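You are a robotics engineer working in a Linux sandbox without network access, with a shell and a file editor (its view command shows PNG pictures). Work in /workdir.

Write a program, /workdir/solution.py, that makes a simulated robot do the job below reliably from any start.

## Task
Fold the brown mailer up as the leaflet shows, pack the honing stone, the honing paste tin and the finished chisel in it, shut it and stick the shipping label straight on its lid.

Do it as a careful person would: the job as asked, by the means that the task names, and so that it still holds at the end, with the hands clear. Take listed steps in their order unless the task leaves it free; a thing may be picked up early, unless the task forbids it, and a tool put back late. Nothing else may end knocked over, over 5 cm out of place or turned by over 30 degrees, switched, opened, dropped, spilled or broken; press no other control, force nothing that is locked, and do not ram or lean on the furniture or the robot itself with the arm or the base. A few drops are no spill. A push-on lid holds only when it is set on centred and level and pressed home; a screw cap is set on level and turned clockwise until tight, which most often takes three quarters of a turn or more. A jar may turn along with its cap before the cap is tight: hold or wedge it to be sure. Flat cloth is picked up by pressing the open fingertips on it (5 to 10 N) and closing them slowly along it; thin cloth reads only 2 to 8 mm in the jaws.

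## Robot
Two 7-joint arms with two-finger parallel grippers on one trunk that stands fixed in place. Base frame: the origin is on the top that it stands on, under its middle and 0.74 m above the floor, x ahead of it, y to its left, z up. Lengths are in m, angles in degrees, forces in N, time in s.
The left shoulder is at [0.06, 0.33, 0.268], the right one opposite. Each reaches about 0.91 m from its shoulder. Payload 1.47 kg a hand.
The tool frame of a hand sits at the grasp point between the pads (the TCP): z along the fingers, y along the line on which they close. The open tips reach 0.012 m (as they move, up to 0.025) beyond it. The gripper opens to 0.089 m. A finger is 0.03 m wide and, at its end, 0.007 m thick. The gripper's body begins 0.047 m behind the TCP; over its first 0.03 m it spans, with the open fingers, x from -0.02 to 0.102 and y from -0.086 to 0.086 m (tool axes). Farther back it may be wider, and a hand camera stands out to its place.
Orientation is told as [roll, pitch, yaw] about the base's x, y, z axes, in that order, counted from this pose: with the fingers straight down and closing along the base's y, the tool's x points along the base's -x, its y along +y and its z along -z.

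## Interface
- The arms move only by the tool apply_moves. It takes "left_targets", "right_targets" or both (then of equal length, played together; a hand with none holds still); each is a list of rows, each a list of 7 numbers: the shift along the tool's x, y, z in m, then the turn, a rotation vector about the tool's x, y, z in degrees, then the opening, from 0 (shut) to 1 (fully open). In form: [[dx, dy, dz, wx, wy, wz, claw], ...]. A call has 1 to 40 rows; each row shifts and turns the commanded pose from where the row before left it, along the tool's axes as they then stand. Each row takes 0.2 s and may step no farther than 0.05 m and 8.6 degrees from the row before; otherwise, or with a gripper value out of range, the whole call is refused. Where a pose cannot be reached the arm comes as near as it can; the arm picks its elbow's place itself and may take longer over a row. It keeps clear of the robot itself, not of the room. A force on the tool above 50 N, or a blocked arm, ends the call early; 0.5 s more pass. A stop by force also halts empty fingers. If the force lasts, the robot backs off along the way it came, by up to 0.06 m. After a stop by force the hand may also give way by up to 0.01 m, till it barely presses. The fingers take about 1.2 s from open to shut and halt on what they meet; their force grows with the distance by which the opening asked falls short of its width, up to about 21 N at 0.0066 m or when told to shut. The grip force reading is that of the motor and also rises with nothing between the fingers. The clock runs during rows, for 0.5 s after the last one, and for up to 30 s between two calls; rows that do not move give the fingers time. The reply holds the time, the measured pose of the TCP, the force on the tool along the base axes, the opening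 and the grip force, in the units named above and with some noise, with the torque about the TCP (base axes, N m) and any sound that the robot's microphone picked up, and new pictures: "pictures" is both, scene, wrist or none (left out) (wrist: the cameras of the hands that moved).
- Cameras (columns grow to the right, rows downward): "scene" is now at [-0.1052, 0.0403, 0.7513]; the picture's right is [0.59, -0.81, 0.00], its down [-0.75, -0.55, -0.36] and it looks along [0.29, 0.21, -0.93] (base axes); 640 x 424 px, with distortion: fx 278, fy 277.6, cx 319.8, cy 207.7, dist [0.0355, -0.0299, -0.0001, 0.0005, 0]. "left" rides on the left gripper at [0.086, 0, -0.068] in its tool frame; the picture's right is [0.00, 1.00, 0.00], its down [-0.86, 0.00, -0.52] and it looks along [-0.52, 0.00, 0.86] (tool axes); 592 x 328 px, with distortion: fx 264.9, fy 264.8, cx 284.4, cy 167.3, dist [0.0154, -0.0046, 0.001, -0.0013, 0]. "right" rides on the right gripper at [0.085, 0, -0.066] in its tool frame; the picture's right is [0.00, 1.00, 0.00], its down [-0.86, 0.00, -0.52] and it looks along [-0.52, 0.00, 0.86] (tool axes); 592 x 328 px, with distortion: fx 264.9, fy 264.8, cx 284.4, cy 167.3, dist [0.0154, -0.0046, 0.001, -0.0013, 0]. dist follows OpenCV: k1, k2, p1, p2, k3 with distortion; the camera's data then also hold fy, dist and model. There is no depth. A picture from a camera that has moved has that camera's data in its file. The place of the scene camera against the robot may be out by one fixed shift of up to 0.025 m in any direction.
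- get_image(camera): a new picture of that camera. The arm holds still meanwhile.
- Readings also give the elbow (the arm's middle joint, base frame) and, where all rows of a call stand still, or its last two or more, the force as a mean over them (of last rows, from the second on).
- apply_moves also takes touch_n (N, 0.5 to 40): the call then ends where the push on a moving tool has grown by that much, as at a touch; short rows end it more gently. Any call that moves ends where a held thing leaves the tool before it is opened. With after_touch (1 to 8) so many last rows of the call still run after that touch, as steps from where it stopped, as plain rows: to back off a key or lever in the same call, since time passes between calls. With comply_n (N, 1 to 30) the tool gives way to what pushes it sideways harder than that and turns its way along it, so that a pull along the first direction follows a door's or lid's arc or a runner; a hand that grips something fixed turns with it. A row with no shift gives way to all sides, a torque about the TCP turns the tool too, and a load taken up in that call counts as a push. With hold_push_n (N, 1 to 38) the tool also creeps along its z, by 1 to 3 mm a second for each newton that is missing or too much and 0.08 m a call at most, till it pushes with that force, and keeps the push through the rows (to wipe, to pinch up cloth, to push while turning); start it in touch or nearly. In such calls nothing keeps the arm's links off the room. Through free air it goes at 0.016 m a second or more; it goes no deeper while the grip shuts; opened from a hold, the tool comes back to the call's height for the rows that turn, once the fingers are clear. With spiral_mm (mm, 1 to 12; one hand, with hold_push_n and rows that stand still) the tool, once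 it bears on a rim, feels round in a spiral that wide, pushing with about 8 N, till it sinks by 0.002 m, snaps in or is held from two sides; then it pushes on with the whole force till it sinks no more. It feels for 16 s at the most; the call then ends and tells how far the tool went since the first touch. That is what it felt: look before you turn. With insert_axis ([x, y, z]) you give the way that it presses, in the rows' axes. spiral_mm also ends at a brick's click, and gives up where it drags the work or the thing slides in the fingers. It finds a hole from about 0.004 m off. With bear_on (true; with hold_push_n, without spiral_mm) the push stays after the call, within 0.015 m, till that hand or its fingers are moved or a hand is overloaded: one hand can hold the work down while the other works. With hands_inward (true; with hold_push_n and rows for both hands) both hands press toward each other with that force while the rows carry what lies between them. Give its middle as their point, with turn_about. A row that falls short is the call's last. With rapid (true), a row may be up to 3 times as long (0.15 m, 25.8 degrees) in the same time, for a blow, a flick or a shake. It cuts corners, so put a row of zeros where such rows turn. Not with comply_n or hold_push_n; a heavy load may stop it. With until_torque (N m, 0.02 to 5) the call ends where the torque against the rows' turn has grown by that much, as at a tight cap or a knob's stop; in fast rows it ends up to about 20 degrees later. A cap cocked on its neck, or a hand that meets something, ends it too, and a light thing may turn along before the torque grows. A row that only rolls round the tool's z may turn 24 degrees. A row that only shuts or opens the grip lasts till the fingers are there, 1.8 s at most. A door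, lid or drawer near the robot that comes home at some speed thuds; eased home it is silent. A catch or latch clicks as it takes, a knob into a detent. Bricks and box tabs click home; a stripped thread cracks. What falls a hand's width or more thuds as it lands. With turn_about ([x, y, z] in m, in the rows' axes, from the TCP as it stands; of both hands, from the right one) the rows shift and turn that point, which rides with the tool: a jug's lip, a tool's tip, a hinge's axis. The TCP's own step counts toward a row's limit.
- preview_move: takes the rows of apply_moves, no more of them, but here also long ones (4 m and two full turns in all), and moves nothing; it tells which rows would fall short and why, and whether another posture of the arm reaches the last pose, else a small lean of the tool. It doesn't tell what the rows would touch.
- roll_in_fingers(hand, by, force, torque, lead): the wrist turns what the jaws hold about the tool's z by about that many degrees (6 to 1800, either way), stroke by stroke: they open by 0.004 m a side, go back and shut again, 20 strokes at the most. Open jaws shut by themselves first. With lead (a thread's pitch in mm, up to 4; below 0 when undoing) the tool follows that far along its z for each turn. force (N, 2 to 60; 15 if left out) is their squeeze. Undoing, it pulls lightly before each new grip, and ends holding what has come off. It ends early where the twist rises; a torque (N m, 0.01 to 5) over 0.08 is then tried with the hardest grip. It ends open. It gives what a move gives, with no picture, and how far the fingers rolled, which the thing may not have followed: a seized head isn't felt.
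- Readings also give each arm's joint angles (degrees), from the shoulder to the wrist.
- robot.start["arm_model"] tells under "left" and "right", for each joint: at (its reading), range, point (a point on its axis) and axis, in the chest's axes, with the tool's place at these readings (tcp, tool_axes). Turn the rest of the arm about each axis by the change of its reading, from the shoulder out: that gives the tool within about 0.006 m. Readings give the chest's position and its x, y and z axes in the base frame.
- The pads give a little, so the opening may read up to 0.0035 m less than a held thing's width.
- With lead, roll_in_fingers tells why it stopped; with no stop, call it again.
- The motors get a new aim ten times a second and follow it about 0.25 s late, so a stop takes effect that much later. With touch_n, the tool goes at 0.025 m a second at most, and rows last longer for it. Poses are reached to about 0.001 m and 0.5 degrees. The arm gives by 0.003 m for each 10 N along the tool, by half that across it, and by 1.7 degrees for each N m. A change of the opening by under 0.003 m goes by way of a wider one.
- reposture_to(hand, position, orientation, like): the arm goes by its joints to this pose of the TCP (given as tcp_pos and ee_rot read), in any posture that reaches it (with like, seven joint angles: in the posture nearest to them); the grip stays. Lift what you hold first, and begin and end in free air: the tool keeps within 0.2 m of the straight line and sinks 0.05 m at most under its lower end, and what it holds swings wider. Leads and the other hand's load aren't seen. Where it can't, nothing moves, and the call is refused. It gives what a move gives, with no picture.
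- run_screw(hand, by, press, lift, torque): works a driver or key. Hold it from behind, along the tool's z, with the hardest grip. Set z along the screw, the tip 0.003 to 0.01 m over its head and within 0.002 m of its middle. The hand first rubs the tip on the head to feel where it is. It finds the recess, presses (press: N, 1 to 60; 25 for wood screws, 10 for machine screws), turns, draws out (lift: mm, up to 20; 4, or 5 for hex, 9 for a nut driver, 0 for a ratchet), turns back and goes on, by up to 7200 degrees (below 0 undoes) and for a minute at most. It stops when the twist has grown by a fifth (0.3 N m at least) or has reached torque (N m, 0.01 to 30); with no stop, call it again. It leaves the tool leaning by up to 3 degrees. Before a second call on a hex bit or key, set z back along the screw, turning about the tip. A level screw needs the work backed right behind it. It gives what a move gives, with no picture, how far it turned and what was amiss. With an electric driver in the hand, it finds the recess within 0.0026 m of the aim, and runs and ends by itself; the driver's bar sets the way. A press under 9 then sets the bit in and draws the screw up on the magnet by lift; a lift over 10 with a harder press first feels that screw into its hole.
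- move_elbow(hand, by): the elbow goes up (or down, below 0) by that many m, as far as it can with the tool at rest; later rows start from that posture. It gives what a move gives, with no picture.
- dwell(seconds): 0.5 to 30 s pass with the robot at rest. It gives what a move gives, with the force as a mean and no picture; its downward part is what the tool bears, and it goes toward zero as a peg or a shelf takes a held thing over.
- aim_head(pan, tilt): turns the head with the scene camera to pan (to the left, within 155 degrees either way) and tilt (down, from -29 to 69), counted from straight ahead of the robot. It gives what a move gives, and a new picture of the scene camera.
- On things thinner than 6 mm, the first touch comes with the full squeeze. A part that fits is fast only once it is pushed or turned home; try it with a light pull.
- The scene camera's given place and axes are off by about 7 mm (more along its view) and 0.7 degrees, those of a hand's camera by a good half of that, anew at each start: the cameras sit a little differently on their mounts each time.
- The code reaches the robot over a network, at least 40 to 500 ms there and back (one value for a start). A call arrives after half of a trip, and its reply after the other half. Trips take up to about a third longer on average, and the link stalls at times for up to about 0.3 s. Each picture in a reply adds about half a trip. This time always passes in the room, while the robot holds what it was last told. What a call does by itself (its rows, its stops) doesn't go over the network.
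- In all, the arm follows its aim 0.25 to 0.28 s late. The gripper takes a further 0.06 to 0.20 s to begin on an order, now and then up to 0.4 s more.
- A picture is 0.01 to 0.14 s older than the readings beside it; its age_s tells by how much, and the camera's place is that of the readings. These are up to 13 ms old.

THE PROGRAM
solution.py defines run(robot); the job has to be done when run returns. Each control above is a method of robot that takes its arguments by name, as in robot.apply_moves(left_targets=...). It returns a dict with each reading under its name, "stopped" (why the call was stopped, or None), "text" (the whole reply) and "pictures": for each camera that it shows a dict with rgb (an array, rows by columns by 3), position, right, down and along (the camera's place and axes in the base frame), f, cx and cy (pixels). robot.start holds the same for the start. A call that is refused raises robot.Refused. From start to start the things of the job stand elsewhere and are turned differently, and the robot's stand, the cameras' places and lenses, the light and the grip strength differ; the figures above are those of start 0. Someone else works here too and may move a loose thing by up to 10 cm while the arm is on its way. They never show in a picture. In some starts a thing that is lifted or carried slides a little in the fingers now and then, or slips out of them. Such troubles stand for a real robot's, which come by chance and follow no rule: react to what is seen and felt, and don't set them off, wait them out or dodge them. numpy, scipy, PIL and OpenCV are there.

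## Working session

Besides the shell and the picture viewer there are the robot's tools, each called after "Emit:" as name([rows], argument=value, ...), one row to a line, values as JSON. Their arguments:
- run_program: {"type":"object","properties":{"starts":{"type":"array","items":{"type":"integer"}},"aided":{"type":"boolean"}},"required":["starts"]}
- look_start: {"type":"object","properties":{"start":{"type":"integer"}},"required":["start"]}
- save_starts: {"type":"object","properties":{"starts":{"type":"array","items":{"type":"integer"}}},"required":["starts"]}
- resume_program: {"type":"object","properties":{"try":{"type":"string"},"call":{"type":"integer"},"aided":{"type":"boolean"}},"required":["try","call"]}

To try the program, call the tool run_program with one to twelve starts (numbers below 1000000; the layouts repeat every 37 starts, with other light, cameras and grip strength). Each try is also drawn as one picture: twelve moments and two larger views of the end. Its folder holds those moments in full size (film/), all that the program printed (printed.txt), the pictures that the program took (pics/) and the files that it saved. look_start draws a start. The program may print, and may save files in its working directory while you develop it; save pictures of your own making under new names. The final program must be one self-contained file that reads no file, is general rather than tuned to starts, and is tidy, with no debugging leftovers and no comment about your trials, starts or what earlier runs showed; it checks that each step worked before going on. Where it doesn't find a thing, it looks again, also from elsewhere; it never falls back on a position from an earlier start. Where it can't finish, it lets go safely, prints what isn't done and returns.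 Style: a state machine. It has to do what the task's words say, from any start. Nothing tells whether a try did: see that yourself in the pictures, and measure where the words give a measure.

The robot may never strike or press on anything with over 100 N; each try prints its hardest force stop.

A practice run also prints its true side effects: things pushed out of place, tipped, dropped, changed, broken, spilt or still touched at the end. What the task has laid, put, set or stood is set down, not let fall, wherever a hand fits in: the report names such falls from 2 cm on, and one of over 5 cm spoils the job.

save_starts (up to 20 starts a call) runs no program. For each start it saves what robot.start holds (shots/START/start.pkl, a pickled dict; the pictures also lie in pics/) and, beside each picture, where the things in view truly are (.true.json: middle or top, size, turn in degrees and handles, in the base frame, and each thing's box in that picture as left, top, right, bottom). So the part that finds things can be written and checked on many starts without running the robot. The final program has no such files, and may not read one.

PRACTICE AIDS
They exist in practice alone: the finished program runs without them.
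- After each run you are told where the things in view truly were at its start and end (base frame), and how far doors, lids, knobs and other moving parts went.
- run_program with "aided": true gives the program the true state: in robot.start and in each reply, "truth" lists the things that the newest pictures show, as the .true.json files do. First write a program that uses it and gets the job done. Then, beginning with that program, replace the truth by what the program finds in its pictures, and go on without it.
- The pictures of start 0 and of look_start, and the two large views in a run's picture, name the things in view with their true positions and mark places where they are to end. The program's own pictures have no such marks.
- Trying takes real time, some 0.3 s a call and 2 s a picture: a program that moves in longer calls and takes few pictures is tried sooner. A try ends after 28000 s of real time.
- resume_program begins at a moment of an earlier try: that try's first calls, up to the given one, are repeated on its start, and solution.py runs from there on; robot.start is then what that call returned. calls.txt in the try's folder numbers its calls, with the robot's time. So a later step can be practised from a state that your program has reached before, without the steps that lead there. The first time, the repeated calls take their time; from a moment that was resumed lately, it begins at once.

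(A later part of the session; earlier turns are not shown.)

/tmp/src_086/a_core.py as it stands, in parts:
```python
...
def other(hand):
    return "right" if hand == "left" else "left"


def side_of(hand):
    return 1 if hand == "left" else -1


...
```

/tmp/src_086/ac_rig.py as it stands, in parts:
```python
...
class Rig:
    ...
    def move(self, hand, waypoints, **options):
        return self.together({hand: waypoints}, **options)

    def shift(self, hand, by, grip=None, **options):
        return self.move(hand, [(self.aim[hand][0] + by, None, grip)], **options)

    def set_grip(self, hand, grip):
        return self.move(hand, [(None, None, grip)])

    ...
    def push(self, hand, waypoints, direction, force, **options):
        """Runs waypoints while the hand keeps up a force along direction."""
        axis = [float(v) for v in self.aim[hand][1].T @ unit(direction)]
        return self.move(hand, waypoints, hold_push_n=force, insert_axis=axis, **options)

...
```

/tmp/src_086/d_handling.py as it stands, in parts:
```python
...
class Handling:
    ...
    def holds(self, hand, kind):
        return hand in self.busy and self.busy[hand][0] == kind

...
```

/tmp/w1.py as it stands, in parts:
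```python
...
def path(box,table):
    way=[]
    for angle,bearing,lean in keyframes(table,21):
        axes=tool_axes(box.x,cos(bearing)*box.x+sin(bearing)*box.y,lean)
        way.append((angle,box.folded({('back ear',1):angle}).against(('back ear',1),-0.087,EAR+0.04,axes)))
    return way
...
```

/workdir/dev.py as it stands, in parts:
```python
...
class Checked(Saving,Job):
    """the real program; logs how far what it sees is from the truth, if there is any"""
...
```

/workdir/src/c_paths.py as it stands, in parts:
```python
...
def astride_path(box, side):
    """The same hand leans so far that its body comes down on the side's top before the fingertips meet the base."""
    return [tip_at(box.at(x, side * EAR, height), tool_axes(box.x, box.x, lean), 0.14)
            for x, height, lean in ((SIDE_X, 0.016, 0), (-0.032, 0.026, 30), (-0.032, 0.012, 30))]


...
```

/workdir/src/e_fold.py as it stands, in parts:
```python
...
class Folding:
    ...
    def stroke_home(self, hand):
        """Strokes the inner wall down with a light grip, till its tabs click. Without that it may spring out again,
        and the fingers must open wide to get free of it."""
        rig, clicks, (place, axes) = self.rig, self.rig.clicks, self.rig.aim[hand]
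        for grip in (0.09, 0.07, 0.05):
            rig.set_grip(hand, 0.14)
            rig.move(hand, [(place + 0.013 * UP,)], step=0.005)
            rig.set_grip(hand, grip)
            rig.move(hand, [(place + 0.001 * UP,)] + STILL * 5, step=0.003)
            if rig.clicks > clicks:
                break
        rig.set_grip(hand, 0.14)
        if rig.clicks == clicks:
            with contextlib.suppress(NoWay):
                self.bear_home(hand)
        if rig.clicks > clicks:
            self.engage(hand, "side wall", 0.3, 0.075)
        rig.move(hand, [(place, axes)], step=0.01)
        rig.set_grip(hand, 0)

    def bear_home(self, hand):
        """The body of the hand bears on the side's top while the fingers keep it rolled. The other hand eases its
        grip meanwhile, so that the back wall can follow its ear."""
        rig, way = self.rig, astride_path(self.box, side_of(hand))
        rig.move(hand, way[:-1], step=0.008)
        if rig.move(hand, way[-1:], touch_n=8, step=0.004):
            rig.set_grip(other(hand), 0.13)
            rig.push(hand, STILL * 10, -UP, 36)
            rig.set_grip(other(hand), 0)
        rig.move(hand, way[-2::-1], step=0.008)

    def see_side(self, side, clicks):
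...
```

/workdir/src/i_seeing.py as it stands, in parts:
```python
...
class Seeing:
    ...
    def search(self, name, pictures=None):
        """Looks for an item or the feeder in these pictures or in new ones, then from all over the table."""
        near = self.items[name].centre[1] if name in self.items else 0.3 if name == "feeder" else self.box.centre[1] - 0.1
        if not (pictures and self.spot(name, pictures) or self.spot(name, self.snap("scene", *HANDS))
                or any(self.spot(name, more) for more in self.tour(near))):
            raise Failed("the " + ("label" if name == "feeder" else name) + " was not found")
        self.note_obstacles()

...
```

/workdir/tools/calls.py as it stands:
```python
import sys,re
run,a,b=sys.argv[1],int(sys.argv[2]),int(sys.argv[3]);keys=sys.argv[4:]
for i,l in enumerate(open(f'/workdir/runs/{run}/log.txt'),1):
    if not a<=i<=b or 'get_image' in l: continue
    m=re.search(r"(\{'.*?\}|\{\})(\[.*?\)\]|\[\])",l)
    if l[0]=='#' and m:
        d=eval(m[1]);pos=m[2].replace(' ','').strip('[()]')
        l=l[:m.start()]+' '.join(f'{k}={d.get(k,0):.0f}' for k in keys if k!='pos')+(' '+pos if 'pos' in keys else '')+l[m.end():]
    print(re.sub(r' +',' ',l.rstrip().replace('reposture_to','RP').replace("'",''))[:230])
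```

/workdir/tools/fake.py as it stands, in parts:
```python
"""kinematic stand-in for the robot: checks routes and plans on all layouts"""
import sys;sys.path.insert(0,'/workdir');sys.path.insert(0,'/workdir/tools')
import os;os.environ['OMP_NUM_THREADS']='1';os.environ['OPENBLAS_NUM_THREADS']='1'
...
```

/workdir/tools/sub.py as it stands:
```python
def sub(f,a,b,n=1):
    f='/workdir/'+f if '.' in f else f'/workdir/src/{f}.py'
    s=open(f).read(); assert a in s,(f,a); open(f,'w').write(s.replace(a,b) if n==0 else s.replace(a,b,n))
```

```bash
cd /workdir; cat > tools/sidelog.py <<'E'
import sys,re
run=sys.argv[1];on=False;pat=sys.argv[2] if len(sys.argv)>2 else 'roll_side|bear_home|trim|click|CL'
for l in open(f'/workdir/runs/{run}/log.txt'):
    if l.startswith('STEP'): on='_side' in l
    if not on: continue
    if l[0]!='#':
        print(re.sub(r'np\.\w+|array| +(?= )','',l.rstrip())[:150])
        if l.startswith('trouble') and len(sys.argv)<4: break
        continue
    if not re.search(pat,l) or 'set_grip' in l and 'click' not in l: continue
    m=re.search(r"(\{'.*?\}|\{\})(\[.*?\)\]|\[\])",l)
    if not m: print(l[:150]);continue
    d=eval(m[1]);g=lambda k:f'{d[k]:.0f}' if k in d else '?'
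    print(re.sub(r' +',' ',re.sub(r'<\w+:\d+','',l[:m.start()]).replace('.0','').replace(', ',',')),f"b{g('back')} +{g('+wall top')}/{g('+inner')} -{g('-wall top')}/{g('-inner')}",m[2].replace(' ','').strip('[()]'),l[m.end():].strip()[:50])
E
python tools/sidelog.py 092_start4453 'roll_side:\d+<|bear_home:\d+<|trim|click'; python tools/sidelog.py 092_start4464 'roll_side:\d+<|bear_home:\d+<|trim|click';  python tools/sidelog.py 092_start4441 'roll_side:\d+<|bear_home:\d+<|trim|click'
```

```text
STEP ('fold_side', -1) after call 221
LOOK 33 0.4s ( 0.8, 0.1,-0.1) {}
LOOK 34 0.7s ( 0.6,-0.2,-0.0) {'back': 83, '+be': 86}
LOOK 35 0.7s (-1.0, 0.3,-0.1) {'lid': -18, 'back': 84}
LOOK 36 0.6s (-0.2,-0.4,-0.2) -fe:85/90 {'-o': 89, '-t': 8, '-i': 6}
#254 351s roll_side:221 r[ 417.7 -209.7 38.9] F=[0.8,1.1,1.8] w=32.8  b? +?/? -70/89 0.393,-0.116,0.002],102.0,0 
#255 353s roll_side:224 l[351.3 -19.2 49.5] F=[5.3,-1.8,-0.1] w=3.1 r[ 418.6 -219.7 37.1] F=[-4.4,2.4,3.7] w=9.7  b82 +?/? -69/111 0.393,-0.117,0.002],101.0,0 
#269 376s bear_home:269 l[347.5 -17.1 48.6] F=[-3.4,6,5.3] w=3.2 r[ 389.6 -231.1 49. ] F=[5,-7.8,1.8] w=15.2  b? +?/? -57/120 0.371,-0.128,0.002],91.0,0 
#270 377s bear_home:270 r[ 389.9 -231.5 48.4] F=[1.5,0.8,-1.3] w=13.8  b? +?/? -59/120 0.371,-0.128,0.002],92.0,0 stopped in row 2 (right hand): touch
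#275 384s bear_home:274 r[ 391. -229. 38.2] F=[-0.1,1.8,3.5] w=12.8  b? +?/? -64/115 0.361,-0.126,0.007],94.0,5 stopped in row 4 (right hand): the held thing left
#276 386s bear_home:274 l[346.8 -16.9 48.6] F=[1.8,-2.5,0.2] w=3.4 r[ 418.5 -220.5 39.4] F=[-0.9,1.8,0.8] w=12.8  b? +?/? -61/119 0.37,-0.12,0.007],99.0,5 
LOOK 37 0.9s (-2.7,-0.7,-0.3) back:88/83 -t:83/62 -i:103/118 {'-t': 83, '-i': 103}
STEP ('fold_side', 1) after call 283
LOOK 38 0.4s (-1.1,-0.4, 0.4) lid:-10/-15 -t:82/62 -i:103/118 {}
LOOK 39 1.3s (-2.9,-0.3, 0.3) +fe:85/90 +t:14/8 -t:26/62 -i:103/118 {'+o': 87, '+t': 14, '+i': 10}
#298 417s roll_side:221 l[387.5 -25.3 39.8] F=[-0.7,0.2,1.2] w=33.2  b? +73/83 -62/117 0.391,-0.12,0.006],100.0,4 stopped in row 26 (left hand): the held thing left
#299 418s roll_side:221 l[387. -26.4 39.3] F=[-0.5,-2.1,-0.1] w=44.3  b? +72/78 -62/117 0.39,-0.12,0.006],100.0,4 
#300 420s roll_side:224 l[384.5 -14.8 38.1] F=[0.2,1.8,1.9] w=9.3  b? +70/110 -62/117 0.391,-0.121,0.006],100.0,4 
#314 441s bear_home:269 l[351.1 -21.8 47.8] F=[1.8,-1.2,-0.2] w=12.7 r[ 441.3 -217.4 34.8] F=[-0.2,1.9,-1.7] w=9  b? +64/113 -62/117 0.39,-0.12,0.005],100.0,3 
#315 442s bear_home:270 l[352. -21.3 43.3] F=[-0.1,-2.7,0.7] w=12.7  b? +68/108 -62/117 0.391,-0.12,0.005],100.0,3 stopped in row 4 (left hand): touch
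#319 449s bear_home:274 l[381.6 -15. 28.9] F=[-5.2,-2.6,8] w=12.5 r[ 443.4 -217.5 35.3] F=[3.9,0.4,0.6] w=9.3  b83 +65/112 -61/118 0.4,-0.118,0.002],98.0,0 
LOOK 40 1.6s (-0.4,-1.9, 0.0) +t:91/66 +i:105/114 -fe:90/86 -t:29/38 -i:99/72 {'+t': 91, '+i': 105}
STEP ('fold_side', -1) after call 326
LOOK 41 0.2s ( 0.0,-1.0,-0.2) +t:90/66 +i:105/114 -i:94/71 {}
LOOK 42 0.7s (-0.5,-1.1,-0.2) +t:90/66 +i:105/114 -t:22/38 -i:91/72 {'-o': 88, '-t': 22, '-i': 91}
#339 474s roll_side:221 r[ 419.6 -208.3 38. ] F=[-0.6,-1,0] w=32  b83 +66/114 -52/106 0.39,-0.117,0.002],100.0,0 
#340 476s roll_side:224 r[ 422.5 -218.7 38.1] F=[-0.1,0.6,4.5] w=9.2  b83 +66/114 -59/120 0.391,-0.118,0.002],100.0,0 
#354 499s bear_home:269 r[ 388.9 -224.5 48.1] F=[-0.2,1.3,0.9] w=12.6  b83 +66/114 -58/118 0.389,-0.118,0.002],99.0,0 
#355 501s bear_home:270 r[ 389.1 -224.2 41.9] F=[-0.7,0.8,2.7] w=12.6  b83 +66/114 -66/112 0.39,-0.118,0.002],100.0,0 stopped in row 4 (right hand): touch
#359 508s bear_home:274 l[382.9 -12.7 31.8] F=[2.7,-1.6,-0.3] w=9.6 r[ 417. -221.2 29. ] F=[-4.4,0.6,7.8] w=12.6  b83 +66/114 -64/115 0.397,-0.117,0.002],102.0,0 
LOOK 43 0.6s (-0.6,-0.9,-0.1) +t:90/66 +i:105/114 -t:76/62 -i:104/118 {'-t': 76, '-i': 104}
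#378 534s bear_home:269 l[355.9 -17.4 44.5] F=[1.2,-0.6,-0.3] w=12.5  b83 +64/115 -62/118 0.392,-0.119,0.002],100.0,0 
#379 535s bear_home:270 l[355.9 -17.6 41.9] F=[1.6,-1.1,1.2] w=12.5  b83 +68/111 -62/118 0.392,-0.118,0.002],100.0,0 stopped in row 4 (left hand): touch
#383 543s bear_home:274 l[379.4 -15.3 28.5] F=[-8.2,-2.6,12.6] w=12.9 r[ 426. -219.8 34. ] F=[3.1,0.8,-0.3] w=9.7  b83 +66/113 -62/118 0.4,-0.117,0.002],97.0,0 
LOOK 44 0.7s (-0.4,-0.8,-0.1) +t:90/65 +i:103/115 -t:76/62 -i:104/118 {'+t': 90, '+i': 103}
STEP ('seat_side', 1) after call 388
LOOK 45 0.7s (-0.2,-0.5, 0.0) +o:45/52 +t:84/41 +i:101/69 -t:75/62 -i:103/118 {}
WHERE ['seat_side:306', 'hold_tray:298'] ((5), (5), ([ 0.059, -0.016, 0.047, 0.134]), ([26, 4, 26, 23]))
trouble: a side has sprung open
STEP ('fold_side', -1) after call 206
LOOK 32 0.3s ( 0.8,-1.1,-0.1) {}
LOOK 33 0.5s ( 0.7,-1.1,-0.0) {}
LOOK 34 0.8s (-0.0,-0.8,-0.1) {'back': 82, '+be': 88}
LOOK 35 0.6s (-0.8,-0.4,-0.1) {'lid': -16, 'back': 82}
LOOK 36 0.6s (-0.0,-0.9,-0.1) {'-o': 91, '-t': 5, '-i': 6}
#243 365s roll_side:221 r[ 356. -214.3 37.9] F=[0.2,1.4,0.6] w=32.6  b? +?/? -64/94 0.363,-0.119,0.002],80.0,0 
#244 368s roll_side:224 r[ 352.8 -224. 37.2] F=[-1.7,1.6,3.9] w=9.5  b82 +?/? -64/116 0.363,-0.119,0.002],79.0,0 
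#258 391s bear_home:269 l[361.6 -7.2 48.1] F=[-1.8,9.1,4.4] w=3 r[ 321.2 -222. 48.1] F=[1.8,-8.9,0.1] w=15.5  b83 +?/? -56/121 0.342,-0.12,0.002],70.0,0 
#259 392s bear_home:270 r[ 321.3 -222.4 48. ] F=[0.8,-2.1,0.5] w=15.5  b83 +?/? -57/121 0.342,-0.119,0.002],70.0,0 stopped in row 2 (right hand): touch
#264 399s bear_home:274 r[ 318.8 -220.1 38.7] F=[-0.5,-1.5,0.5] w=13.7  b84 +?/? -66/114 0.332,-0.114,0.008],71.0,6 stopped in row 4 (right hand): the held thing left
#265 401s bear_home:274 l[360.9 -7.7 47.8] F=[1.1,-6.1,0.5] w=3 r[ 352.1 -222.1 41.3] F=[-1.2,5.3,0.8] w=13.3  b83 +?/? -63/117 0.351,-0.113,0.008],79.0,6 
LOOK 37 0.8s ( 1.7,-0.2,-0.4) back:89/83 -t:84/63 -i:105/116 {'-t': 84, '-i': 105}
STEP ('fold_side', 1) after call 272
LOOK 38 0.7s (-2.6,-1.3,-0.3) front:82/87 -t:83/63 -i:104/116 {'+o': 90, '+t': 9, '+i': 7}
#282 429s roll_side:221 l[382.7 -30. 39.7] F=[0.5,1.1,0.6] w=33.4  b84 +87/69 -64/116 0.35,-0.119,0.007],78.0,5 stopped in row 26 (left hand): the held thing left
#283 430s roll_side:221 l[383.4 -30.7 39.1] F=[0.3,3.1,2] w=33.9  b84 +87/69 -64/116 0.35,-0.119,0.007],78.0,5 
#284 432s roll_side:224 l[386.5 -19.6 38.7] F=[0.2,4.1,4] w=9.7 r[ 352.4 -226.9 37.6] F=[-0.5,-4,1.1] w=9.1  b84 +71/109 -63/116 0.351,-0.12,0.006],78.0,4 
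#298 454s bear_home:269 l[353.2 -13.8 48.5] F=[0.1,0.2,1.3] w=12.8  b84 +78/101 -63/117 0.35,-0.119,0.006],79.0,4 
#299 456s bear_home:270 l[353.1 -13.4 41.8] F=[0.6,0.5,0.7] w=12.8  b84 +80/99 -63/117 0.351,-0.119,0.006],78.0,4 heard: click, click | stopped in row 4 (left hand)
#303 464s bear_home:274 l[378.2 -17.9 28.3] F=[-8.1,3.5,12.4] w=14.6 r[ 354.3 -227.4 38.4] F=[3.1,-3.5,0.3] w=10.4  b84 +87/93 -60/119 0.36,-0.12,0.003],75.0,1 
LOOK 39 0.4s (-0.4,-0.8,-0.4) -t:84/61 -i:105/119 {}
#323 493s bear_home:269 r[ 311.3 -218. 48.7] F=[1.8,0.9,0.3] w=12.7  b84 +84/97 -58/119 0.351,-0.12,0.002],78.0,0 
#324 495s bear_home:270 r[ 311.7 -217.7 41.1] F=[1,0.4,0.7] w=12.3  b84 +84/97 -66/111 0.352,-0.12,0.002],78.0,0 stopped in row 4 (right hand): touch
#328 502s bear_home:274 r[ 341. -226.2 30.1] F=[-1.6,0.8,0.1] w=12.5  b84 +83/98 -63/116 0.355,-0.121,0.002],79.0,0 
LOOK 40 0.8s (-0.2,-2.6,-0.2) -t:83/61 -i:103/119 {'-t': 83, '-i': 103}
STEP ('seat_side', -1) after call 333
LOOK 41 0.9s (-0.3, 1.2,-0.3) -o:45/52 -t:79/40 -i:103/72 {}
WHERE ['seat_side:306', 'hold_tray:298'] ((5), (5), ([ 0.079, -0.011, 0.047, 0.156]), ([37, 35, 37, 1]))
trouble: a side has sprung open
STEP ('fold_side', 1) after call 249
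LOOK 39 0.3s (-0.3, 0.0,-0.1) {}
LOOK 40 0.5s (-0.7, 0.0,-0.0) {}
LOOK 41 0.8s (-1.4, 0.5, 0.0) {'back': 81, '-be': 87}
SPOT 42 finished chisel True doubtful [0.278 0.548 0. ] 133 ('err', ([ -4., -2., -10.]), -2, 0)
LOOK 42 0.8s (-2.0,-0.5, 0.0) {'lid': -16, 'back': 82}
LOOK 43 0.7s (-1.6,-0.1,-0.2) {'+o': 89, '+t': 8, '+i': 9}
#287 508s roll_side:221 l[386. 175.8 38.6] F=[-0.5,0.9,2.8] w=31.6  b? +71/87 -?/? 0.363,0.083,0.002],82.0,0 
#288 510s roll_side:224 l[386.9 187.1 37.7] F=[0,-0.2,3.5] w=8.9  b? +69/111 -?/? 0.363,0.084,0.003],82.0,1 
#302 538s bear_home:269 l[355.7 195.7 48.4] F=[2.7,6.2,1.4] w=15.5 r[322.3 -21. 48.4] F=[-4.6,-6.1,0.6] w=3.1  b? +57/120 -?/? 0.343,0.092,0.002],91.0,0 
#303 540s bear_home:270 l[355.6 195.1 47.6] F=[1.9,2,-1.8] w=14.8  b? +59/120 -?/? 0.342,0.091,0.002],91.0,0 stopped in row 2 (left hand): touch
#308 550s bear_home:274 l[354.9 193.2 38.6] F=[0.5,1.2,-0.4] w=13.2  b? +67/113 -?/? 0.331,0.089,0.007],89.0,5 stopped in row 5 (left hand): the held thing left 
#309 551s bear_home:274 l[384.7 184.5 40.5] F=[-4.5,-5.3,1.4] w=13.5 r[322.4 -20.9 48. ] F=[2.6,4.1,-0.8] w=3.2  b? +64/116 -?/? 0.348,0.082,0.007],81.0,5 
LOOK 44 1.0s (-3.4,-0.2, 0.7) back:88/83 +t:85/64 +i:106/116 {'+t': 85, '+i': 106}
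STEP ('fold_side', -1) after call 316
LOOK 45 1.3s (-3.5, 0.7, 0.0) +t:54/64 +i:108/116 -fe:84/90 -be:84/90 -i:11/6 {'-o': 88, '-t': 10, '-i': 11}
#326 586s roll_side:221 r[351. -7.4 38.2] F=[-0.2,-1.4,0.6] w=33.2  b? +64/116 -89/68 0.351,0.087,0.005],82.0,4 stopped in row 26 (right hand): the held thing lef
#327 587s roll_side:221 r[351.2 -7.5 38.4] F=[-0.7,-0.2,-0.1] w=33.2  b? +64/116 -89/68 0.351,0.087,0.006],82.0,4 
#328 589s roll_side:224 r[350.8 -18.7 38.3] F=[-1.2,-2.8,8.4] w=9.3  b? +64/116 -71/109 0.352,0.087,0.005],83.0,3 
#336 606s stroke_home:253 l[387.1 188.5 36.2] F=[0,2.5,0.4] w=9 r[351.4 -18.4 42.6] F=[-2.5,-4,11.4] w=9.8  b? +64/116 -80/100 0.352,0.087,0.005],82.0,2 heard: click, click
LOOK 46 0.5s (-2.7,-3.3, 0.2) +t:54/64 +i:109/116 {}
#356 642s bear_home:269 l[343.4 192.2 47. ] F=[0.9,-0.6,-0.3] w=12.8  b84 +59/117 -80/100 0.35,0.087,0.005],83.0,3 
#357 644s bear_home:270 l[343.8 191.6 42.6] F=[-0.1,-0.8,0.1] w=12.9  b84 +67/109 -80/100 0.351,0.087,0.004],83.0,3 stopped in row 4 (left hand): touch
#361 652s bear_home:274 l[371. 187.6 28.9] F=[-4.9,3,10] w=12.9 r[351.6 -20.5 36.1] F=[2.7,-2.1,-0.1] w=9.4  b84 +63/114 -80/101 0.363,0.084,0.002],81.0,0 
LOOK 47 0.7s (-1.0,-3.3, 0.2) +t:76/61 +i:104/119 {'+t': 76, '+i': 104}
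STEP ('seat_side', 1) after call 366
LOOK 48 0.5s (-0.8, 0.3, 0.3) +t:75/61 +i:103/119 {}
LOOK 49 0.7s ( 1.2, 0.2,-0.2) +o:46/52 +t:70/39 +i:104/71 {}
WHERE ['seat_side:306', 'hold_tray:298'] ((5), (5), ([0.207, 0.279, 0.484, 0.168]), ([0, 0, 0, 0]))
trouble: a side has sprung open
```

```bash
cd /workdir && for r in 4453 4464 4441; do python tools/sidelog.py 092_start$r 'push:\d+<bear|stroke_home:253<' | grep -v LOOK | cut -c1-210; done
```

```text
STEP ('fold_side', -1) after call 221
#259 359s stroke_home:253 r[ 421.5 -219.6 41. ] F=[-1.8,0.6,5.9] w=9.5  b82 +?/? -65/115 0.39,-0.119,0.002],100.0,0 
#263 366s stroke_home:253 r[ 420.9 -220.3 43.4] F=[-4.9,-2.1,14.6] w=9.3  b82 +?/? -62/117 0.388,-0.119,0.002],100.0,0 
#267 372s stroke_home:253 r[ 419.9 -221.2 44.4] F=[-5,-3.2,16.6] w=9.1  b83 +?/? -61/118 0.388,-0.12,0.002],99.0,0 
#272 380s push:281 r[ 390.8 -231.3 38.6] F=[-0.4,-0.8,-0.8] w=14  b? +?/? -60/116 0.366,-0.13,0.002],94.0,0 stopped in row 4 (right hand): the held thing left
#273 381s push:281 r[ 398.3 -230.6 35.2] F=[-2.8,-2.4,34.2] w=13.6  b? +?/? -64/112 0.365,-0.13,0.007],95.0,5 
STEP ('fold_side', 1) after call 283
#304 426s stroke_home:253 l[385.2 -15.9 43.1] F=[-4.8,5,10.6] w=9.4 r[ 442.2 -219. 35.2] F=[1.2,-2.5,-0.3] w=9  b83 +68/112 -62/117 0.392,-0.122,0.005],100.0,3 
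#308 432s stroke_home:253 l[385.6 -16.2 44.8] F=[-6.3,6.3,14.3] w=9.3 r[ 442.4 -219.5 35. ] F=[1.7,-4.6,-1] w=9  b? +66/114 -62/117 0.392,-0.122,0.005],100.0,2 
#312 437s stroke_home:253 l[385. -16.2 44.7] F=[-5.5,5.3,13.9] w=9.3 r[ 442.3 -219.4 35. ] F=[2.5,-4,-1.9] w=9  b? +65/114 -62/117 0.392,-0.122,0.005],100.0,2 
#317 446s push:281 l[353.3 -23.8 38. ] F=[-10.5,6.9,34.2] w=13.7 r[ 441.8 -217.5 34.9] F=[2.1,-0.3,-1.4] w=12.1  b? +70/107 -61/116 0.394,-0.121,0.002],100.0,0 
STEP ('fold_side', -1) after call 326
#344 482s stroke_home:253 r[ 422.9 -218.9 39.7] F=[0.5,-1,5.7] w=9.7  b83 +66/114 -62/118 0.391,-0.118,0.002],100.0,0 
#348 489s stroke_home:253 r[ 423.6 -218.6 44.5] F=[-4.2,-0.6,15.1] w=9  b83 +66/114 -62/118 0.391,-0.118,0.002],100.0,0 
#352 496s stroke_home:253 r[ 423.2 -218.8 47.4] F=[-9.6,-1.5,23.8] w=9.2  b83 +66/114 -62/118 0.391,-0.118,0.002],100.0,0 
#357 505s push:281 r[ 391.9 -223.6 37.1] F=[-14.4,-1.5,36.6] w=12.6  b83 +66/114 -70/107 0.391,-0.119,0.002],100.0,0 
#368 517s stroke_home:253 l[381.6 -14.4 36.9] F=[0,-0.5,6.3] w=9.4  b83 +65/114 -62/118 0.393,-0.119,0.002],100.0,0 
#372 524s stroke_home:253 l[381.5 -14.4 40. ] F=[-3.1,1.8,13.1] w=9.3  b83 +67/113 -62/118 0.393,-0.119,0.002],100.0,0 
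#376 530s stroke_home:253 l[380.9 -14.7 43.3] F=[-6.9,5.1,22.2] w=9.1  b83 +65/114 -62/118 0.393,-0.119,0.002],100.0,0 
#381 539s push:281 l[359.3 -20.1 37.5] F=[-11.1,8.9,36.8] w=12.2  b83 +69/109 -61/116 0.394,-0.12,0.002],100.0,0 
STEP ('seat_side', 1) after call 388
WHERE ['seat_side:306', 'hold_tray:298'] ((5), (5), ([ 0.059, -0.016, 0.047, 0.134]), ([26, 4, 26, 23]))
trouble: a side has sprung open
STEP ('fold_side', -1) after call 206
#248 374s stroke_home:253 l[362.3 -11. 48.5] F=[-0.7,1.8,2.1] w=2.7 r[ 354.3 -224.8 41. ] F=[0.4,-0.3,6.6] w=9.2  b? +?/? -61/119 0.36,-0.119,0.002],78.0,0 
#252 380s stroke_home:253 l[362.1 -10.9 48.4] F=[-2.1,1.1,2.1] w=3.4 r[ 354.2 -225.6 41.6] F=[-2.3,-2.6,12.2] w=9.2  b? +?/? -61/119 0.359,-0.119,0.002],78.0,0 
#256 387s stroke_home:253 l[361.8 -10.6 48.2] F=[-1.3,1.6,2.8] w=3.2 r[ 353.7 -225.2 44.6] F=[-7.5,-4.8,21.3] w=9.2  b? +?/? -61/119 0.359,-0.119,0.002],78.0,0 
#261 394s push:281 r[ 321.8 -222.2 40.5] F=[-0.1,0,-0.6] w=13.1  b83 +?/? -59/119 0.337,-0.118,0.003],72.0,1 stopped in row 3 (right hand): the held thing left
#262 396s push:281 r[ 328.8 -223.5 36. ] F=[-3.3,-5.1,34.7] w=13.4  b83 +?/? -66/111 0.337,-0.118,0.008],73.0,7 
STEP ('fold_side', 1) after call 272
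#288 438s stroke_home:253 l[387.4 -20.3 46.8] F=[-3.1,7.4,17.8] w=9.6 r[ 352.6 -227.5 37.4] F=[-0.1,-5.1,0.3] w=9.1  b? +76/104 -63/117 0.351,-0.12,0.006],78.0,4 
#292 445s stroke_home:253 l[386.8 -20.2 43. ] F=[-0.7,5.3,10.9] w=9.5 r[ 352.1 -227.6 37.4] F=[0.2,-4,0.8] w=9.1  b84 +78/102 -63/117 0.351,-0.12,0.006],78.0,4 
#296 451s stroke_home:253 l[387.3 -20. 46.1] F=[-4.1,7.5,16.1] w=9.9 r[ 352.6 -227.3 37.1] F=[1,-4.2,0.8] w=9.1  b? +79/101 -63/117 0.351,-0.12,0.006],78.0,4 
#301 460s push:281 l[357.1 -16.6 35.6] F=[-9.7,9.3,37.2] w=13.3 r[ 352.2 -226.8 37.5] F=[0.1,-2.7,0] w=12  b84 +89/90 -58/119 0.351,-0.121,0.003],78.0,1 
#313 475s stroke_home:253 l[384.7 -18.7 34.7] F=[0.1,3.3,-0.3] w=9.2 r[ 353.7 -226.5 40.6] F=[-0.8,-3.2,5.4] w=9.2  b84 +84/97 -61/119 0.353,-0.119,0.002],78.0,0 
#317 482s stroke_home:253 l[384.9 -18.3 34.8] F=[2.2,1.9,0.2] w=9.2 r[ 353.8 -226.1 42.5] F=[-2.4,-3.4,9.5] w=9.4  b84 +84/97 -61/119 0.353,-0.119,0.002],78.0,0 
#321 489s stroke_home:253 l[385.1 -18.6 34.9] F=[1,2.4,1] w=9.2 r[ 354.4 -226.7 45.9] F=[-8.5,-5.4,21.5] w=9.3  b84 +84/97 -61/119 0.353,-0.119,0.002],78.0,0 
#326 499s push:281 r[ 313.4 -218.1 37.2] F=[-12.2,-0.6,36.7] w=12.8  b84 +83/97 -70/106 0.352,-0.121,0.002],78.0,0 
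STEP ('seat_side', -1) after call 333
WHERE ['seat_side:306', 'hold_tray:298'] ((5), (5), ([ 0.079, -0.011, 0.047, 0.156]), ([37, 35, 37, 1]))
trouble: a side has sprung open
STEP ('fold_side', 1) after call 249
SPOT 42 finished chisel True doubtful [0.278 0.548 0. ] 133 ('err', ([ -4., -2., -10.]), -2, 0)
#292 518s stroke_home:253 l[388.8 186.2 41.4] F=[-0.4,2.1,6.2] w=9.7  b? +64/116 -?/? 0.361,0.084,0.002],82.0,0 
#296 526s stroke_home:253 l[388.1 186.3 41.8] F=[-2.1,2.2,8.9] w=9.3 r[324.8 -18.7 49.2] F=[-2.1,-1.4,0] w=3.6  b? +62/118 -?/? 0.361,0.084,0.002],83.0,0 
#300 534s stroke_home:253 l[388.7 185.8 41.6] F=[-0.1,3.1,6.3] w=8.7 r[324.8 -18.9 49.1] F=[-1.1,-2.9,0.3] w=3.6  b? +61/119 -?/? 0.361,0.083,0.003],82.0,1 
#305 543s push:281 l[354. 192.9 40. ] F=[0.6,-0.2,0.2] w=13.2  b? +62/117 -?/? 0.336,0.089,0.002],89.0,1 stopped in row 3 (left hand): the held thing left 
#306 546s push:281 l[365.2 194.3 35.7] F=[-2.2,2.6,34.3] w=14.1  b? +69/108 -?/? 0.337,0.093,0.008],87.0,6 
STEP ('fold_side', -1) after call 316
#332 598s stroke_home:253 l[386.8 188.5 36. ] F=[-0.4,3,0.1] w=9 r[349.7 -18.3 38.8] F=[0.7,-2.9,4] w=9.5  b? +64/116 -80/100 0.351,0.087,0.005],82.0,3 
#336 606s stroke_home:253 l[387.1 188.5 36.2] F=[0,2.5,0.4] w=9 r[351.4 -18.4 42.6] F=[-2.5,-4,11.4] w=9.8  b? +64/116 -80/100 0.352,0.087,0.005],82.0,2 heard: click, click
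#346 621s stroke_home:253 l[388.2 187.6 38.4] F=[0,1.5,4.5] w=9.2  b84 +62/117 -80/100 0.352,0.087,0.005],82.0,3 
#350 629s stroke_home:253 l[388.6 187. 42.2] F=[-2.2,2.8,11.8] w=9.6 r[349.7 -19.6 35.9] F=[1,-2.3,-0.7] w=9.4  b84 +62/118 -80/100 0.352,0.086,0.004],82.0,3 
#354 637s stroke_home:253 l[388.1 187.6 44.8] F=[-5.8,3.4,18.4] w=9.6  b84 +62/118 -80/100 0.353,0.086,0.004],82.0,2 
#359 648s push:281 l[347.7 190.3 37.3] F=[-10.1,3.5,36.1] w=12.9  b84 +70/106 -80/99 0.356,0.085,0.002],83.0,0 
STEP ('seat_side', 1) after call 366
WHERE ['seat_side:306', 'hold_tray:298'] ((5), (5), ([0.207, 0.279, 0.484, 0.168]), ([0, 0, 0, 0]))
trouble: a side has sprung open
```

```bash
cd /workdir && python - <<'E'
import sys;sys.path.insert(0,'/workdir/tools')
from sub import sub
sub('e_fold','''        if rig.clicks == clicks:
            with contextlib.suppress(NoWay):''','''        if rig.clicks == clicks and self.holds(other(hand), "side wall"):
            with contextlib.suppress(NoWay):''')
sub('e_fold','''        """The body of the hand bears on the side's top while the fingers keep it rolled. The other hand eases its
        grip meanwhile, so that the back wall can follow its ear."""
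        rig, way = self.rig, astride_path(self.box, side_of(hand))
        rig.move(hand, way[:-1], step=0.008)
        if rig.move(hand, way[-1:], touch_n=8, step=0.004):
            rig.set_grip(other(hand), 0.13)
            rig.push(hand, STILL * 10, -UP, 36)
            rig.set_grip(other(hand), 0)
        rig.move(hand, way[-2::-1], step=0.008)
''','''        """The body of the hand bears on the side's top while the fingers keep its tabs over their slots. The other
        hand eases its grip meanwhile, so that the back wall can follow its ear."""
        rig, clicks, way = self.rig, self.rig.clicks, astride_path(self.box, side_of(hand))
        rig.move(hand, way[:-1], step=0.008)
        rig.set_grip(other(hand), 0.13)
        for grip in (0.1, 0.08, 0.05):
            if rig.clicks == clicks and rig.move(hand, way[-1:], touch_n=8, step=0.004):
                rig.push(hand, STILL * 4, -UP, 18)
                rig.push(hand, [(None, None, grip)] + STILL * 12, -UP, 36)
                rig.shift(hand, 0.012 * UP, 0.14, step=0.004)
        rig.set_grip(other(hand), 0)
        rig.move(hand, way[-2::-1], step=0.008)
''')
E
cat > test.py <<'E'
def _t(s):
    h='right';place,axes=s.rig.aim[h];s.rig.set_grip(h,0.14);s.bear_home(h);s.rig.move(h,[(place,axes)],step=.01);s.rig.set_grip(h,0)
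Checked._t=_t
def _ns(s):
    if getattr(s,'did',0): s.busy={};s.places={};s.free_hands=lambda:0;return None
    s.did=1;return (s._t,)
Checked.next_step=_ns
E
echo '{"4464":["092_start4464",333],"4453":["092_start4453",388]}' > resume.json
```

```text
(no output)
```

Emit:
resume_program(try="092_start4464", call=333, aided=true)

```text
start 4464: the program ran to its end; ended at 528 s after 17 calls; force stops 1, the hardest at 50 N; side effects: none; picture: runs/093_start4464/film.png
truly, at the start (base frame, m): brown mailer middle [0.269, -0.115, 0.002], turned 87.0 degrees; honing stone middle [0.231, -0.566, 0.009], turned 176.0 degrees; brown mailer inside top [0.265, -0.115, 0.003], turned 87.0 degrees; honing paste tin middle [0.366, -0.405, 0.009], turned 167.0 degrees; finished chisel middle [0.191, -0.469, 0.01], turned 39.0 degrees; shipping label middle [0.156, 0.147, 0.075], turned 56.0 degrees; brown mailer right front ear middle [0.369, 0.012, 0.002], turned to -0.0 degrees (shut 90.0, open 0.0); brown mailer front wall middle [0.362, -0.121, 0.002], turned to 0.0 degrees (shut 90.0, open 0.0); brown mailer right outer wall middle [0.278, 0.025, 0.002], turned to 0.0 degrees (shut 90.0, open 0.0); maple dowel middle [0.187, -0.972, 0.033], turned 90.0 degrees; brown mailer right wall top middle [0.28, 0.06, 0.002], turned to 0.0 degrees (shut 90.0, open 0.0); brown mailer right inner wall middle [0.282, 0.094, 0.002], turned to 0.0 degrees (shut 90.0, open 0.0); maple dowel middle [0.187, -1.014, 0.033], turned 90.0 degrees; brown mailer left front ear middle [0.353, -0.253, 0.002], turned to -0.0 degrees (shut 90.0, open 0.0); brown mailer right back ear middle [0.186, 0.023, 0.002], turned to 0.0 degrees (shut 90.0, open 0.0); dowel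 rack middle [0.187, -1.035, 0.011], turned 90.0 degrees
truly, at the end (base frame, m): brown mailer middle [0.359, -0.122, 0.002], turned 79.0 degrees; honing stone middle [0.231, -0.566, 0.009], turned 176.0 degrees; brown mailer inside top [0.356, -0.121, 0.003], turned 79.0 degrees; honing paste tin middle [0.361, -0.478, 0.009], turned 154.0 degrees; finished chisel middle [0.191, -0.469, 0.01], turned 39.0 degrees; shipping label middle [0.156, 0.147, 0.075], turned 56.0 degrees; brown mailer right lid wing middle [0.295, 0.012, 0.122], turned to 1.1 degrees (shut 90.0, open 0.0); brown mailer right wall top middle [0.379, -0.019, 0.065], turned to 82.5 degrees (shut 90.0, open 0.0); brown mailer left inner wall middle [0.338, -0.237, 0.067], turned to 72.1 degrees (shut 90.0, open 0.0); brown mailer tuck flap middle [0.243, -0.1, 0.203], turned to -1.2 degrees (shut 90.0, open 0.0); brown mailer left wall top middle [0.333, -0.267, 0.055], turned to 39.8 degrees (shut 90.0, open 0.0); brown mailer right front ear middle [0.414, -0.025, 0.033], turned to 89.5 degrees (shut 90.0, open 0.0); brown mailer left lid wing middle [0.251, -0.224, 0.122], turned to 0.2 degrees (shut 90.0, open 0.0); brown mailer right outer wall middle [0.379, -0.015, 0.033], turned to 89.6 degrees (shut 90.0, open 0.0); brown mailer right inner wall middle [0.378, -0.022, 0.034], turned to 96.8 degrees (shut 90.0, open 0.0); brown mailer left front ear middle [0.375, -0.232, 0.033], turned to 89.6 degrees (shut 90.0, open 0.0)
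truly, parts that move: brown mailer right front ear turns from 90 (shut) to 0 (open) degrees: -0 at the start, -60.4 to 167.5 on the way, 89.5 at the end; brown mailer front wall turns from 90 (shut) to 0 (open) degrees: 0 at the start, 0 to 159.5 on the way, 87 at the end; brown mailer right outer wall turns from 90 (shut) to 0 (open) degrees: 0 at the start, -0.1 to 90.4 on the way, 89.6 at the end; brown mailer right wall top turns from 90 (shut) to 0 (open) degrees: 0 at the start, -0.7 to 89.3 on the way, 82.5 at the end; brown mailer right inner wall turns from 90 (shut) to 0 (open) degrees: 0 at the start, 0 to 109.2 on the way, 96.8 at the end; brown mailer left front ear turns from 90 (shut) to 0 (open) degrees: -0 at the start, -60.4 to 167.3 on the way, 89.6 at the end; brown mailer right back ear turns from 90 (shut) to 0 (open) degrees: 0 at the start, -3.4 to 166 on the way, 89.5 at the end; brown mailer left inner wall turns from 90 (shut) to 0 (open) degrees: 0 at the start, 0 to 121 on the way, 72.1 at the end
calls 17 cpu 2 trouble: a move ended early: stopped in row 13 (right hand): the force | not done: everything
```

```bash
cd /workdir; python tools/calls.py 093_start4464 1 22 back "-wall top" -inner -outer pos | cut -c1-250; grep -n "force" runs/093_start4464/log.txt | cut -c1-600 | head -3
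```

```text
RESUMED 092_start4464 333
STEP (_t,) after call 333
#1 507s set_grip:132<act:112 r[ 353. -225.8 34.9] F=[-1.5, -1.4, -0.2] w=12.9 back=84 -wall top=60 -inner=116 -outer=90 0.354,-0.121,0.002],79.0,0
#2 509s bear_home:269<act:112 l[383.8 -20.8 35. ] F=[-2.3, -1.6, -0.5] w=9.4 r[ 315. -221.3 47.4] F=[1.5, 2.1, -1.0] w=12.9 back=0 -wall top=58 -inner=120 -outer=90 0.351,-0.121,0.002],77.0,0
#3 511s set_grip:132<bear_home:270 l[384.8 -20.1 35. ] F=[-0.7, -1.9, 0.1] w=11.7 r[ 314.8 -221.5 47.4] F=[1.7, 1.8, 0.8] w=12.5 back=84 -wall top=59 -inner=119 -outer=90 0.351,-0.122,0.002],77.0,0
#4 512s bear_home:272<act:112 r[ 314. -220.8 41.6] F=[1.0, 2.3, 1.8] w=12.5 back=84 -wall top=68 -inner=111 -outer=90 0.351,-0.121,0.002],77.0,0 stopped in row 4 (right hand): touch
#5 514s push:281<bear_home:273 r[ 314.7 -221.1 39.8] F=[-4.8, -0.1, 15.1] w=12.5 back=84 -wall top=69 -inner=109 -outer=90 0.351,-0.121,0.002],77.0,0
#6 517s push:281<bear_home:274 r[ 317.3 -220.6 38.3] F=[-1.8, -0.5, 6.2] w=9.5 back=84 -wall top=69 -inner=111 -outer=90 0.352,-0.121,0.002],77.0,0 stops so far: 1, the hardest at 50 N | stopped in row 13 (right hand): the force o
WHERE [_t:2, bear_home:274, push:281, move:126, together:122]
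trouble: a move ended early: stopped in row 13 (right hand): the force on the tool passed its limit at 50 N (the readings are from after the stop); the commanded pose is now the measured one
#7 519s set_grip:132<let_go:20 l[384.8 -20. 34.9] F=[0.8, 0.4, -0.2] w=26.5 back=84 -wall top=68 -inner=112 -outer=90 0.351,-0.121,0.002],78.0,0 stops so far: 1, the hardest at 50 N | stopped in row 1 (right hand): the held thing 
#8 520s set_grip:132<let_go:20 l[384.8 -20. 34.9] F=[-0.1, 0.2, -0.4] w=26.5 back=84 -wall top=68 -inner=112 -outer=90 0.351,-0.121,0.002],78.0,0 stops so far: 1, the hardest at 50 N
#9 521s withdraw:139<let_go:22 l[383.4 -16.7 108.9] F=[-0.8, -0.8, 0.2] w=26.5 back=0 -wall top=68 -inner=112 -outer=90 0.352,-0.121,0.002],78.0,0 stops so far: 1, the hardest at 50 N
#10 522s set_grip:132<let_go:20 r[ 317.6 -220.7 39.1] F=[-1.2, -0.4, 2.8] w=71.0 back=0 -wall top=59 -inner=89 -outer=90 0.352,-0.121,0.002],78.0,0 stops so far: 1, the hardest at 50 N
#11 523s withdraw:139<let_go:22 r[ 347.2 -227.6 102.9] F=[0.7, -0.2, -0.1] w=71.0 back=0 -wall top=40 -inner=72 -outer=52 0.359,-0.122,0.002],79.0,0 stops so far: 1, the hardest at 50 N
#12 524s travel:158<stand_by:36 l[383.8 -18. 124. ] F=[0.4, 1.2, -0.1] w=26.5 back=0 -wall top=40 -inner=72 -outer=52 0.359,-0.122,0.002],79.0,0 stops so far: 1, the hardest at 50 N
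#13 526s swing:172<travel:163 RP l[459.7 36.9 307.8] F=[1.0, -0.4, -0.3] w=26.5 back=84 -wall top=40 -inner=72 -outer=52 0.359,-0.122,0.002],79.0,0 stops so far: 1, the hardest at 50 N
#14 527s swing:172<travel:163 RP r[ 459.1 -282.3 307.9] F=[0.1, 0.4, 0.1] w=71.0 back=0 -wall top=40 -inner=72 -outer=0 0.359,-0.122,0.002],79.0,0 stops so far: 1, the hardest at 50 N
LOOK 41 0.5s ( 0.4,-0.9,-0.3) -t:76/40 -i:101/72 {}
8:#6 517s push:281<bear_home:274  r[ 317.3 -220.6   38.3] F=[-1.8, -0.5, 6.2] w=9.5 {'+outer': 89.6, '+inner': 97.3, '-inner': 110.7, '-outer': 90.0, '+front ear': 89.5, '-back ear': 89.6, '-wall top': 69.3, '+wall top': 82.7, '+back ear': 89.5, '-front ear': 89.6, 'back': 84.4}[([0.352, -0.121, 0.002], 77.0, 0)] stops so far: 1, the hardest at 50 N | stopped in row 13 (right hand): the force on the tool passed its limit at 50 N (the readings are from after the stop); the commanded pose is now the measured one
10:trouble: a move ended early: stopped in row 13 (right hand): the force on the tool passed its limit at 50 N (the readings are from after the stop); the commanded pose is now the measured one
```

```bash
cd /workdir && top -bn1 | head -12 | tail -7; cat > test.py <<'E'
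def _t(s):
    hand='right';rig=s.rig;place,axes=s.rig.aim[hand];s.rig.set_grip(hand,0.14)
    clicks,way=rig.clicks,astride_path(s.box,side_of(hand))
    rig.move(hand, way[:-1], step=0.008)
    rig.set_grip(other(hand), 0.13)
    for grip in (0.125,0.115,0.108,0.1,0.09):
        rig.set_grip(hand,grip)
        rig.move(hand, way[-1:], touch_n=8, step=0.004)
        rig.push(hand, STILL * 8, -UP, 20)
        if rig.clicks>clicks: break
        rig.set_grip(hand,0.14)
        rig.shift(hand, 0.008 * UP, step=0.004)
Checked._t=_t
def _ns(s):
    if getattr(s,'did',0): s.busy={};s.places={};return None
    s.did=1;s.free_hands=lambda:0;s.recover=lambda t:0;return (s._t,)
Checked.next_step=_ns
E
sed -i 's/{d.get(k,0):.0f}/{d.get(k,0):.1f}/' tools/calls.py
```

```text
  PID USER      PR  NI    VIRT    RES    SHR S  %CPU  %MEM     TIME+ COMMAND
    1 root      10 -10   66476  13652  10000 S   0.0   0.3   2:21.04 process_a+
    2 root      20   0       0      0      0 S   0.0   0.0   0:00.00 kthreadd
    3 root      20   0       0      0      0 S   0.0   0.0   0:00.00 pool_work+
    4 root       0 -20       0      0      0 I   0.0   0.0   0:00.00 kworker/R+
    5 root       0 -20       0      0      0 I   0.0   0.0   0:00.00 kworker/R+
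```

Emit:
resume_program(try="092_start4464", call=333, aided=true)

```text
start 4464: the program ran to its end; ended at 544 s after 28 calls; force stops 0; side effects: pk box right inner is still touched; pk box left roll is still touched; pk box left inner is still touched; picture: runs/094_start4464/film.png
truly, at the start (base frame, m): brown mailer middle [0.269, -0.115, 0.002], turned 87.0 degrees; honing stone middle [0.231, -0.566, 0.009], turned 176.0 degrees; brown mailer inside top [0.265, -0.115, 0.003], turned 87.0 degrees; honing paste tin middle [0.366, -0.405, 0.009], turned 167.0 degrees; finished chisel middle [0.191, -0.469, 0.01], turned 39.0 degrees; shipping label middle [0.156, 0.147, 0.075], turned 56.0 degrees; brown mailer right front ear middle [0.369, 0.012, 0.002], turned to -0.0 degrees (shut 90.0, open 0.0); brown mailer front wall middle [0.362, -0.121, 0.002], turned to 0.0 degrees (shut 90.0, open 0.0); brown mailer right outer wall middle [0.278, 0.025, 0.002], turned to 0.0 degrees (shut 90.0, open 0.0); maple dowel middle [0.187, -0.972, 0.033], turned 90.0 degrees; brown mailer right wall top middle [0.28, 0.06, 0.002], turned to 0.0 degrees (shut 90.0, open 0.0); brown mailer right inner wall middle [0.282, 0.094, 0.002], turned to 0.0 degrees (shut 90.0, open 0.0); maple dowel middle [0.187, -1.014, 0.033], turned 90.0 degrees; brown mailer left front ear middle [0.353, -0.253, 0.002], turned to -0.0 degrees (shut 90.0, open 0.0); brown mailer right back ear middle [0.186, 0.023, 0.002], turned to 0.0 degrees (shut 90.0, open 0.0); dowel rack middle [0.187, -1.035, 0.011], turned 90.0 degrees
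truly, at the end (base frame, m): brown mailer middle [0.352, -0.121, 0.002], turned 78.0 degrees; brown mailer inside top [0.348, -0.121, 0.003], turned 78.0 degrees; shipping label middle [0.156, 0.147, 0.075], turned 56.0 degrees; brown mailer right outer wall middle [0.375, -0.015, 0.033], turned to 89.6 degrees (shut 90.0, open 0.0); brown mailer right inner wall middle [0.373, -0.022, 0.034], turned to 97.3 degrees (shut 90.0, open 0.0); brown mailer left inner wall middle [0.33, -0.22, 0.036], turned to 108.6 degrees (shut 90.0, open 0.0); brown mailer left outer wall middle [0.328, -0.227, 0.033], turned to 89.8 degrees (shut 90.0, open 0.0); brown mailer right front ear middle [0.409, -0.026, 0.033], turned to 89.5 degrees (shut 90.0, open 0.0); brown mailer left wall top middle [0.329, -0.224, 0.066], turned to 69.0 degrees (shut 90.0, open 0.0); brown mailer right wall top middle [0.374, -0.019, 0.065], turned to 82.6 degrees (shut 90.0, open 0.0); brown mailer left front ear middle [0.364, -0.232, 0.033], turned to 89.6 degrees (shut 90.0, open 0.0); brown mailer left lid wing middle [0.239, -0.22, 0.121], turned to 0.2 degrees (shut 90.0, open 0.0); brown mailer back wall middle [0.288, -0.108, 0.033], turned to 84.3 degrees (shut 90.0, open 0.0); brown mailer front wall middle [0.413, -0.135, 0.033], turned to 87.0 degrees (shut 90.0, open 0.0); brown mailer right lid wing middle [0.291, 0.015, 0.122], turned to 1.0 degrees (shut 90.0, open 0.0); brown mailer lid middle [0.265, -0.103, 0.121], turned to -14.4 degrees (shut 90.0, open 0.0)
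truly, parts that move: brown mailer right front ear turns from 90 (shut) to 0 (open) degrees: -0 at the start, -0 to 89.6 on the way, 89.5 at the end; brown mailer front wall turns from 90 (shut) to 0 (open) degrees: 0 at the start, 0 to 87.1 on the way, 87 at the end; brown mailer right outer wall turns from 90 (shut) to 0 (open) degrees: 0 at the start, 0 to 90 on the way, 89.6 at the end; brown mailer right wall top turns from 90 (shut) to 0 (open) degrees: 0 at the start, 0 to 82.9 on the way, 82.6 at the end; brown mailer right inner wall turns from 90 (shut) to 0 (open) degrees: 0 at the start, 0 to 97.6 on the way, 97.3 at the end; brown mailer left front ear turns from 90 (shut) to 0 (open) degrees: -0 at the start, -0 to 90 on the way, 89.6 at the end; brown mailer right back ear turns from 90 (shut) to 0 (open) degrees: 0 at the start, 0 to 0 on the way, 0 at the end; brown mailer left inner wall turns from 90 (shut) to 0 (open) degrees: 119.1 at the start, 107.5 to 119.4 on the way, 108.6 at the end
calls 28 cpu 1 not done: everything
```

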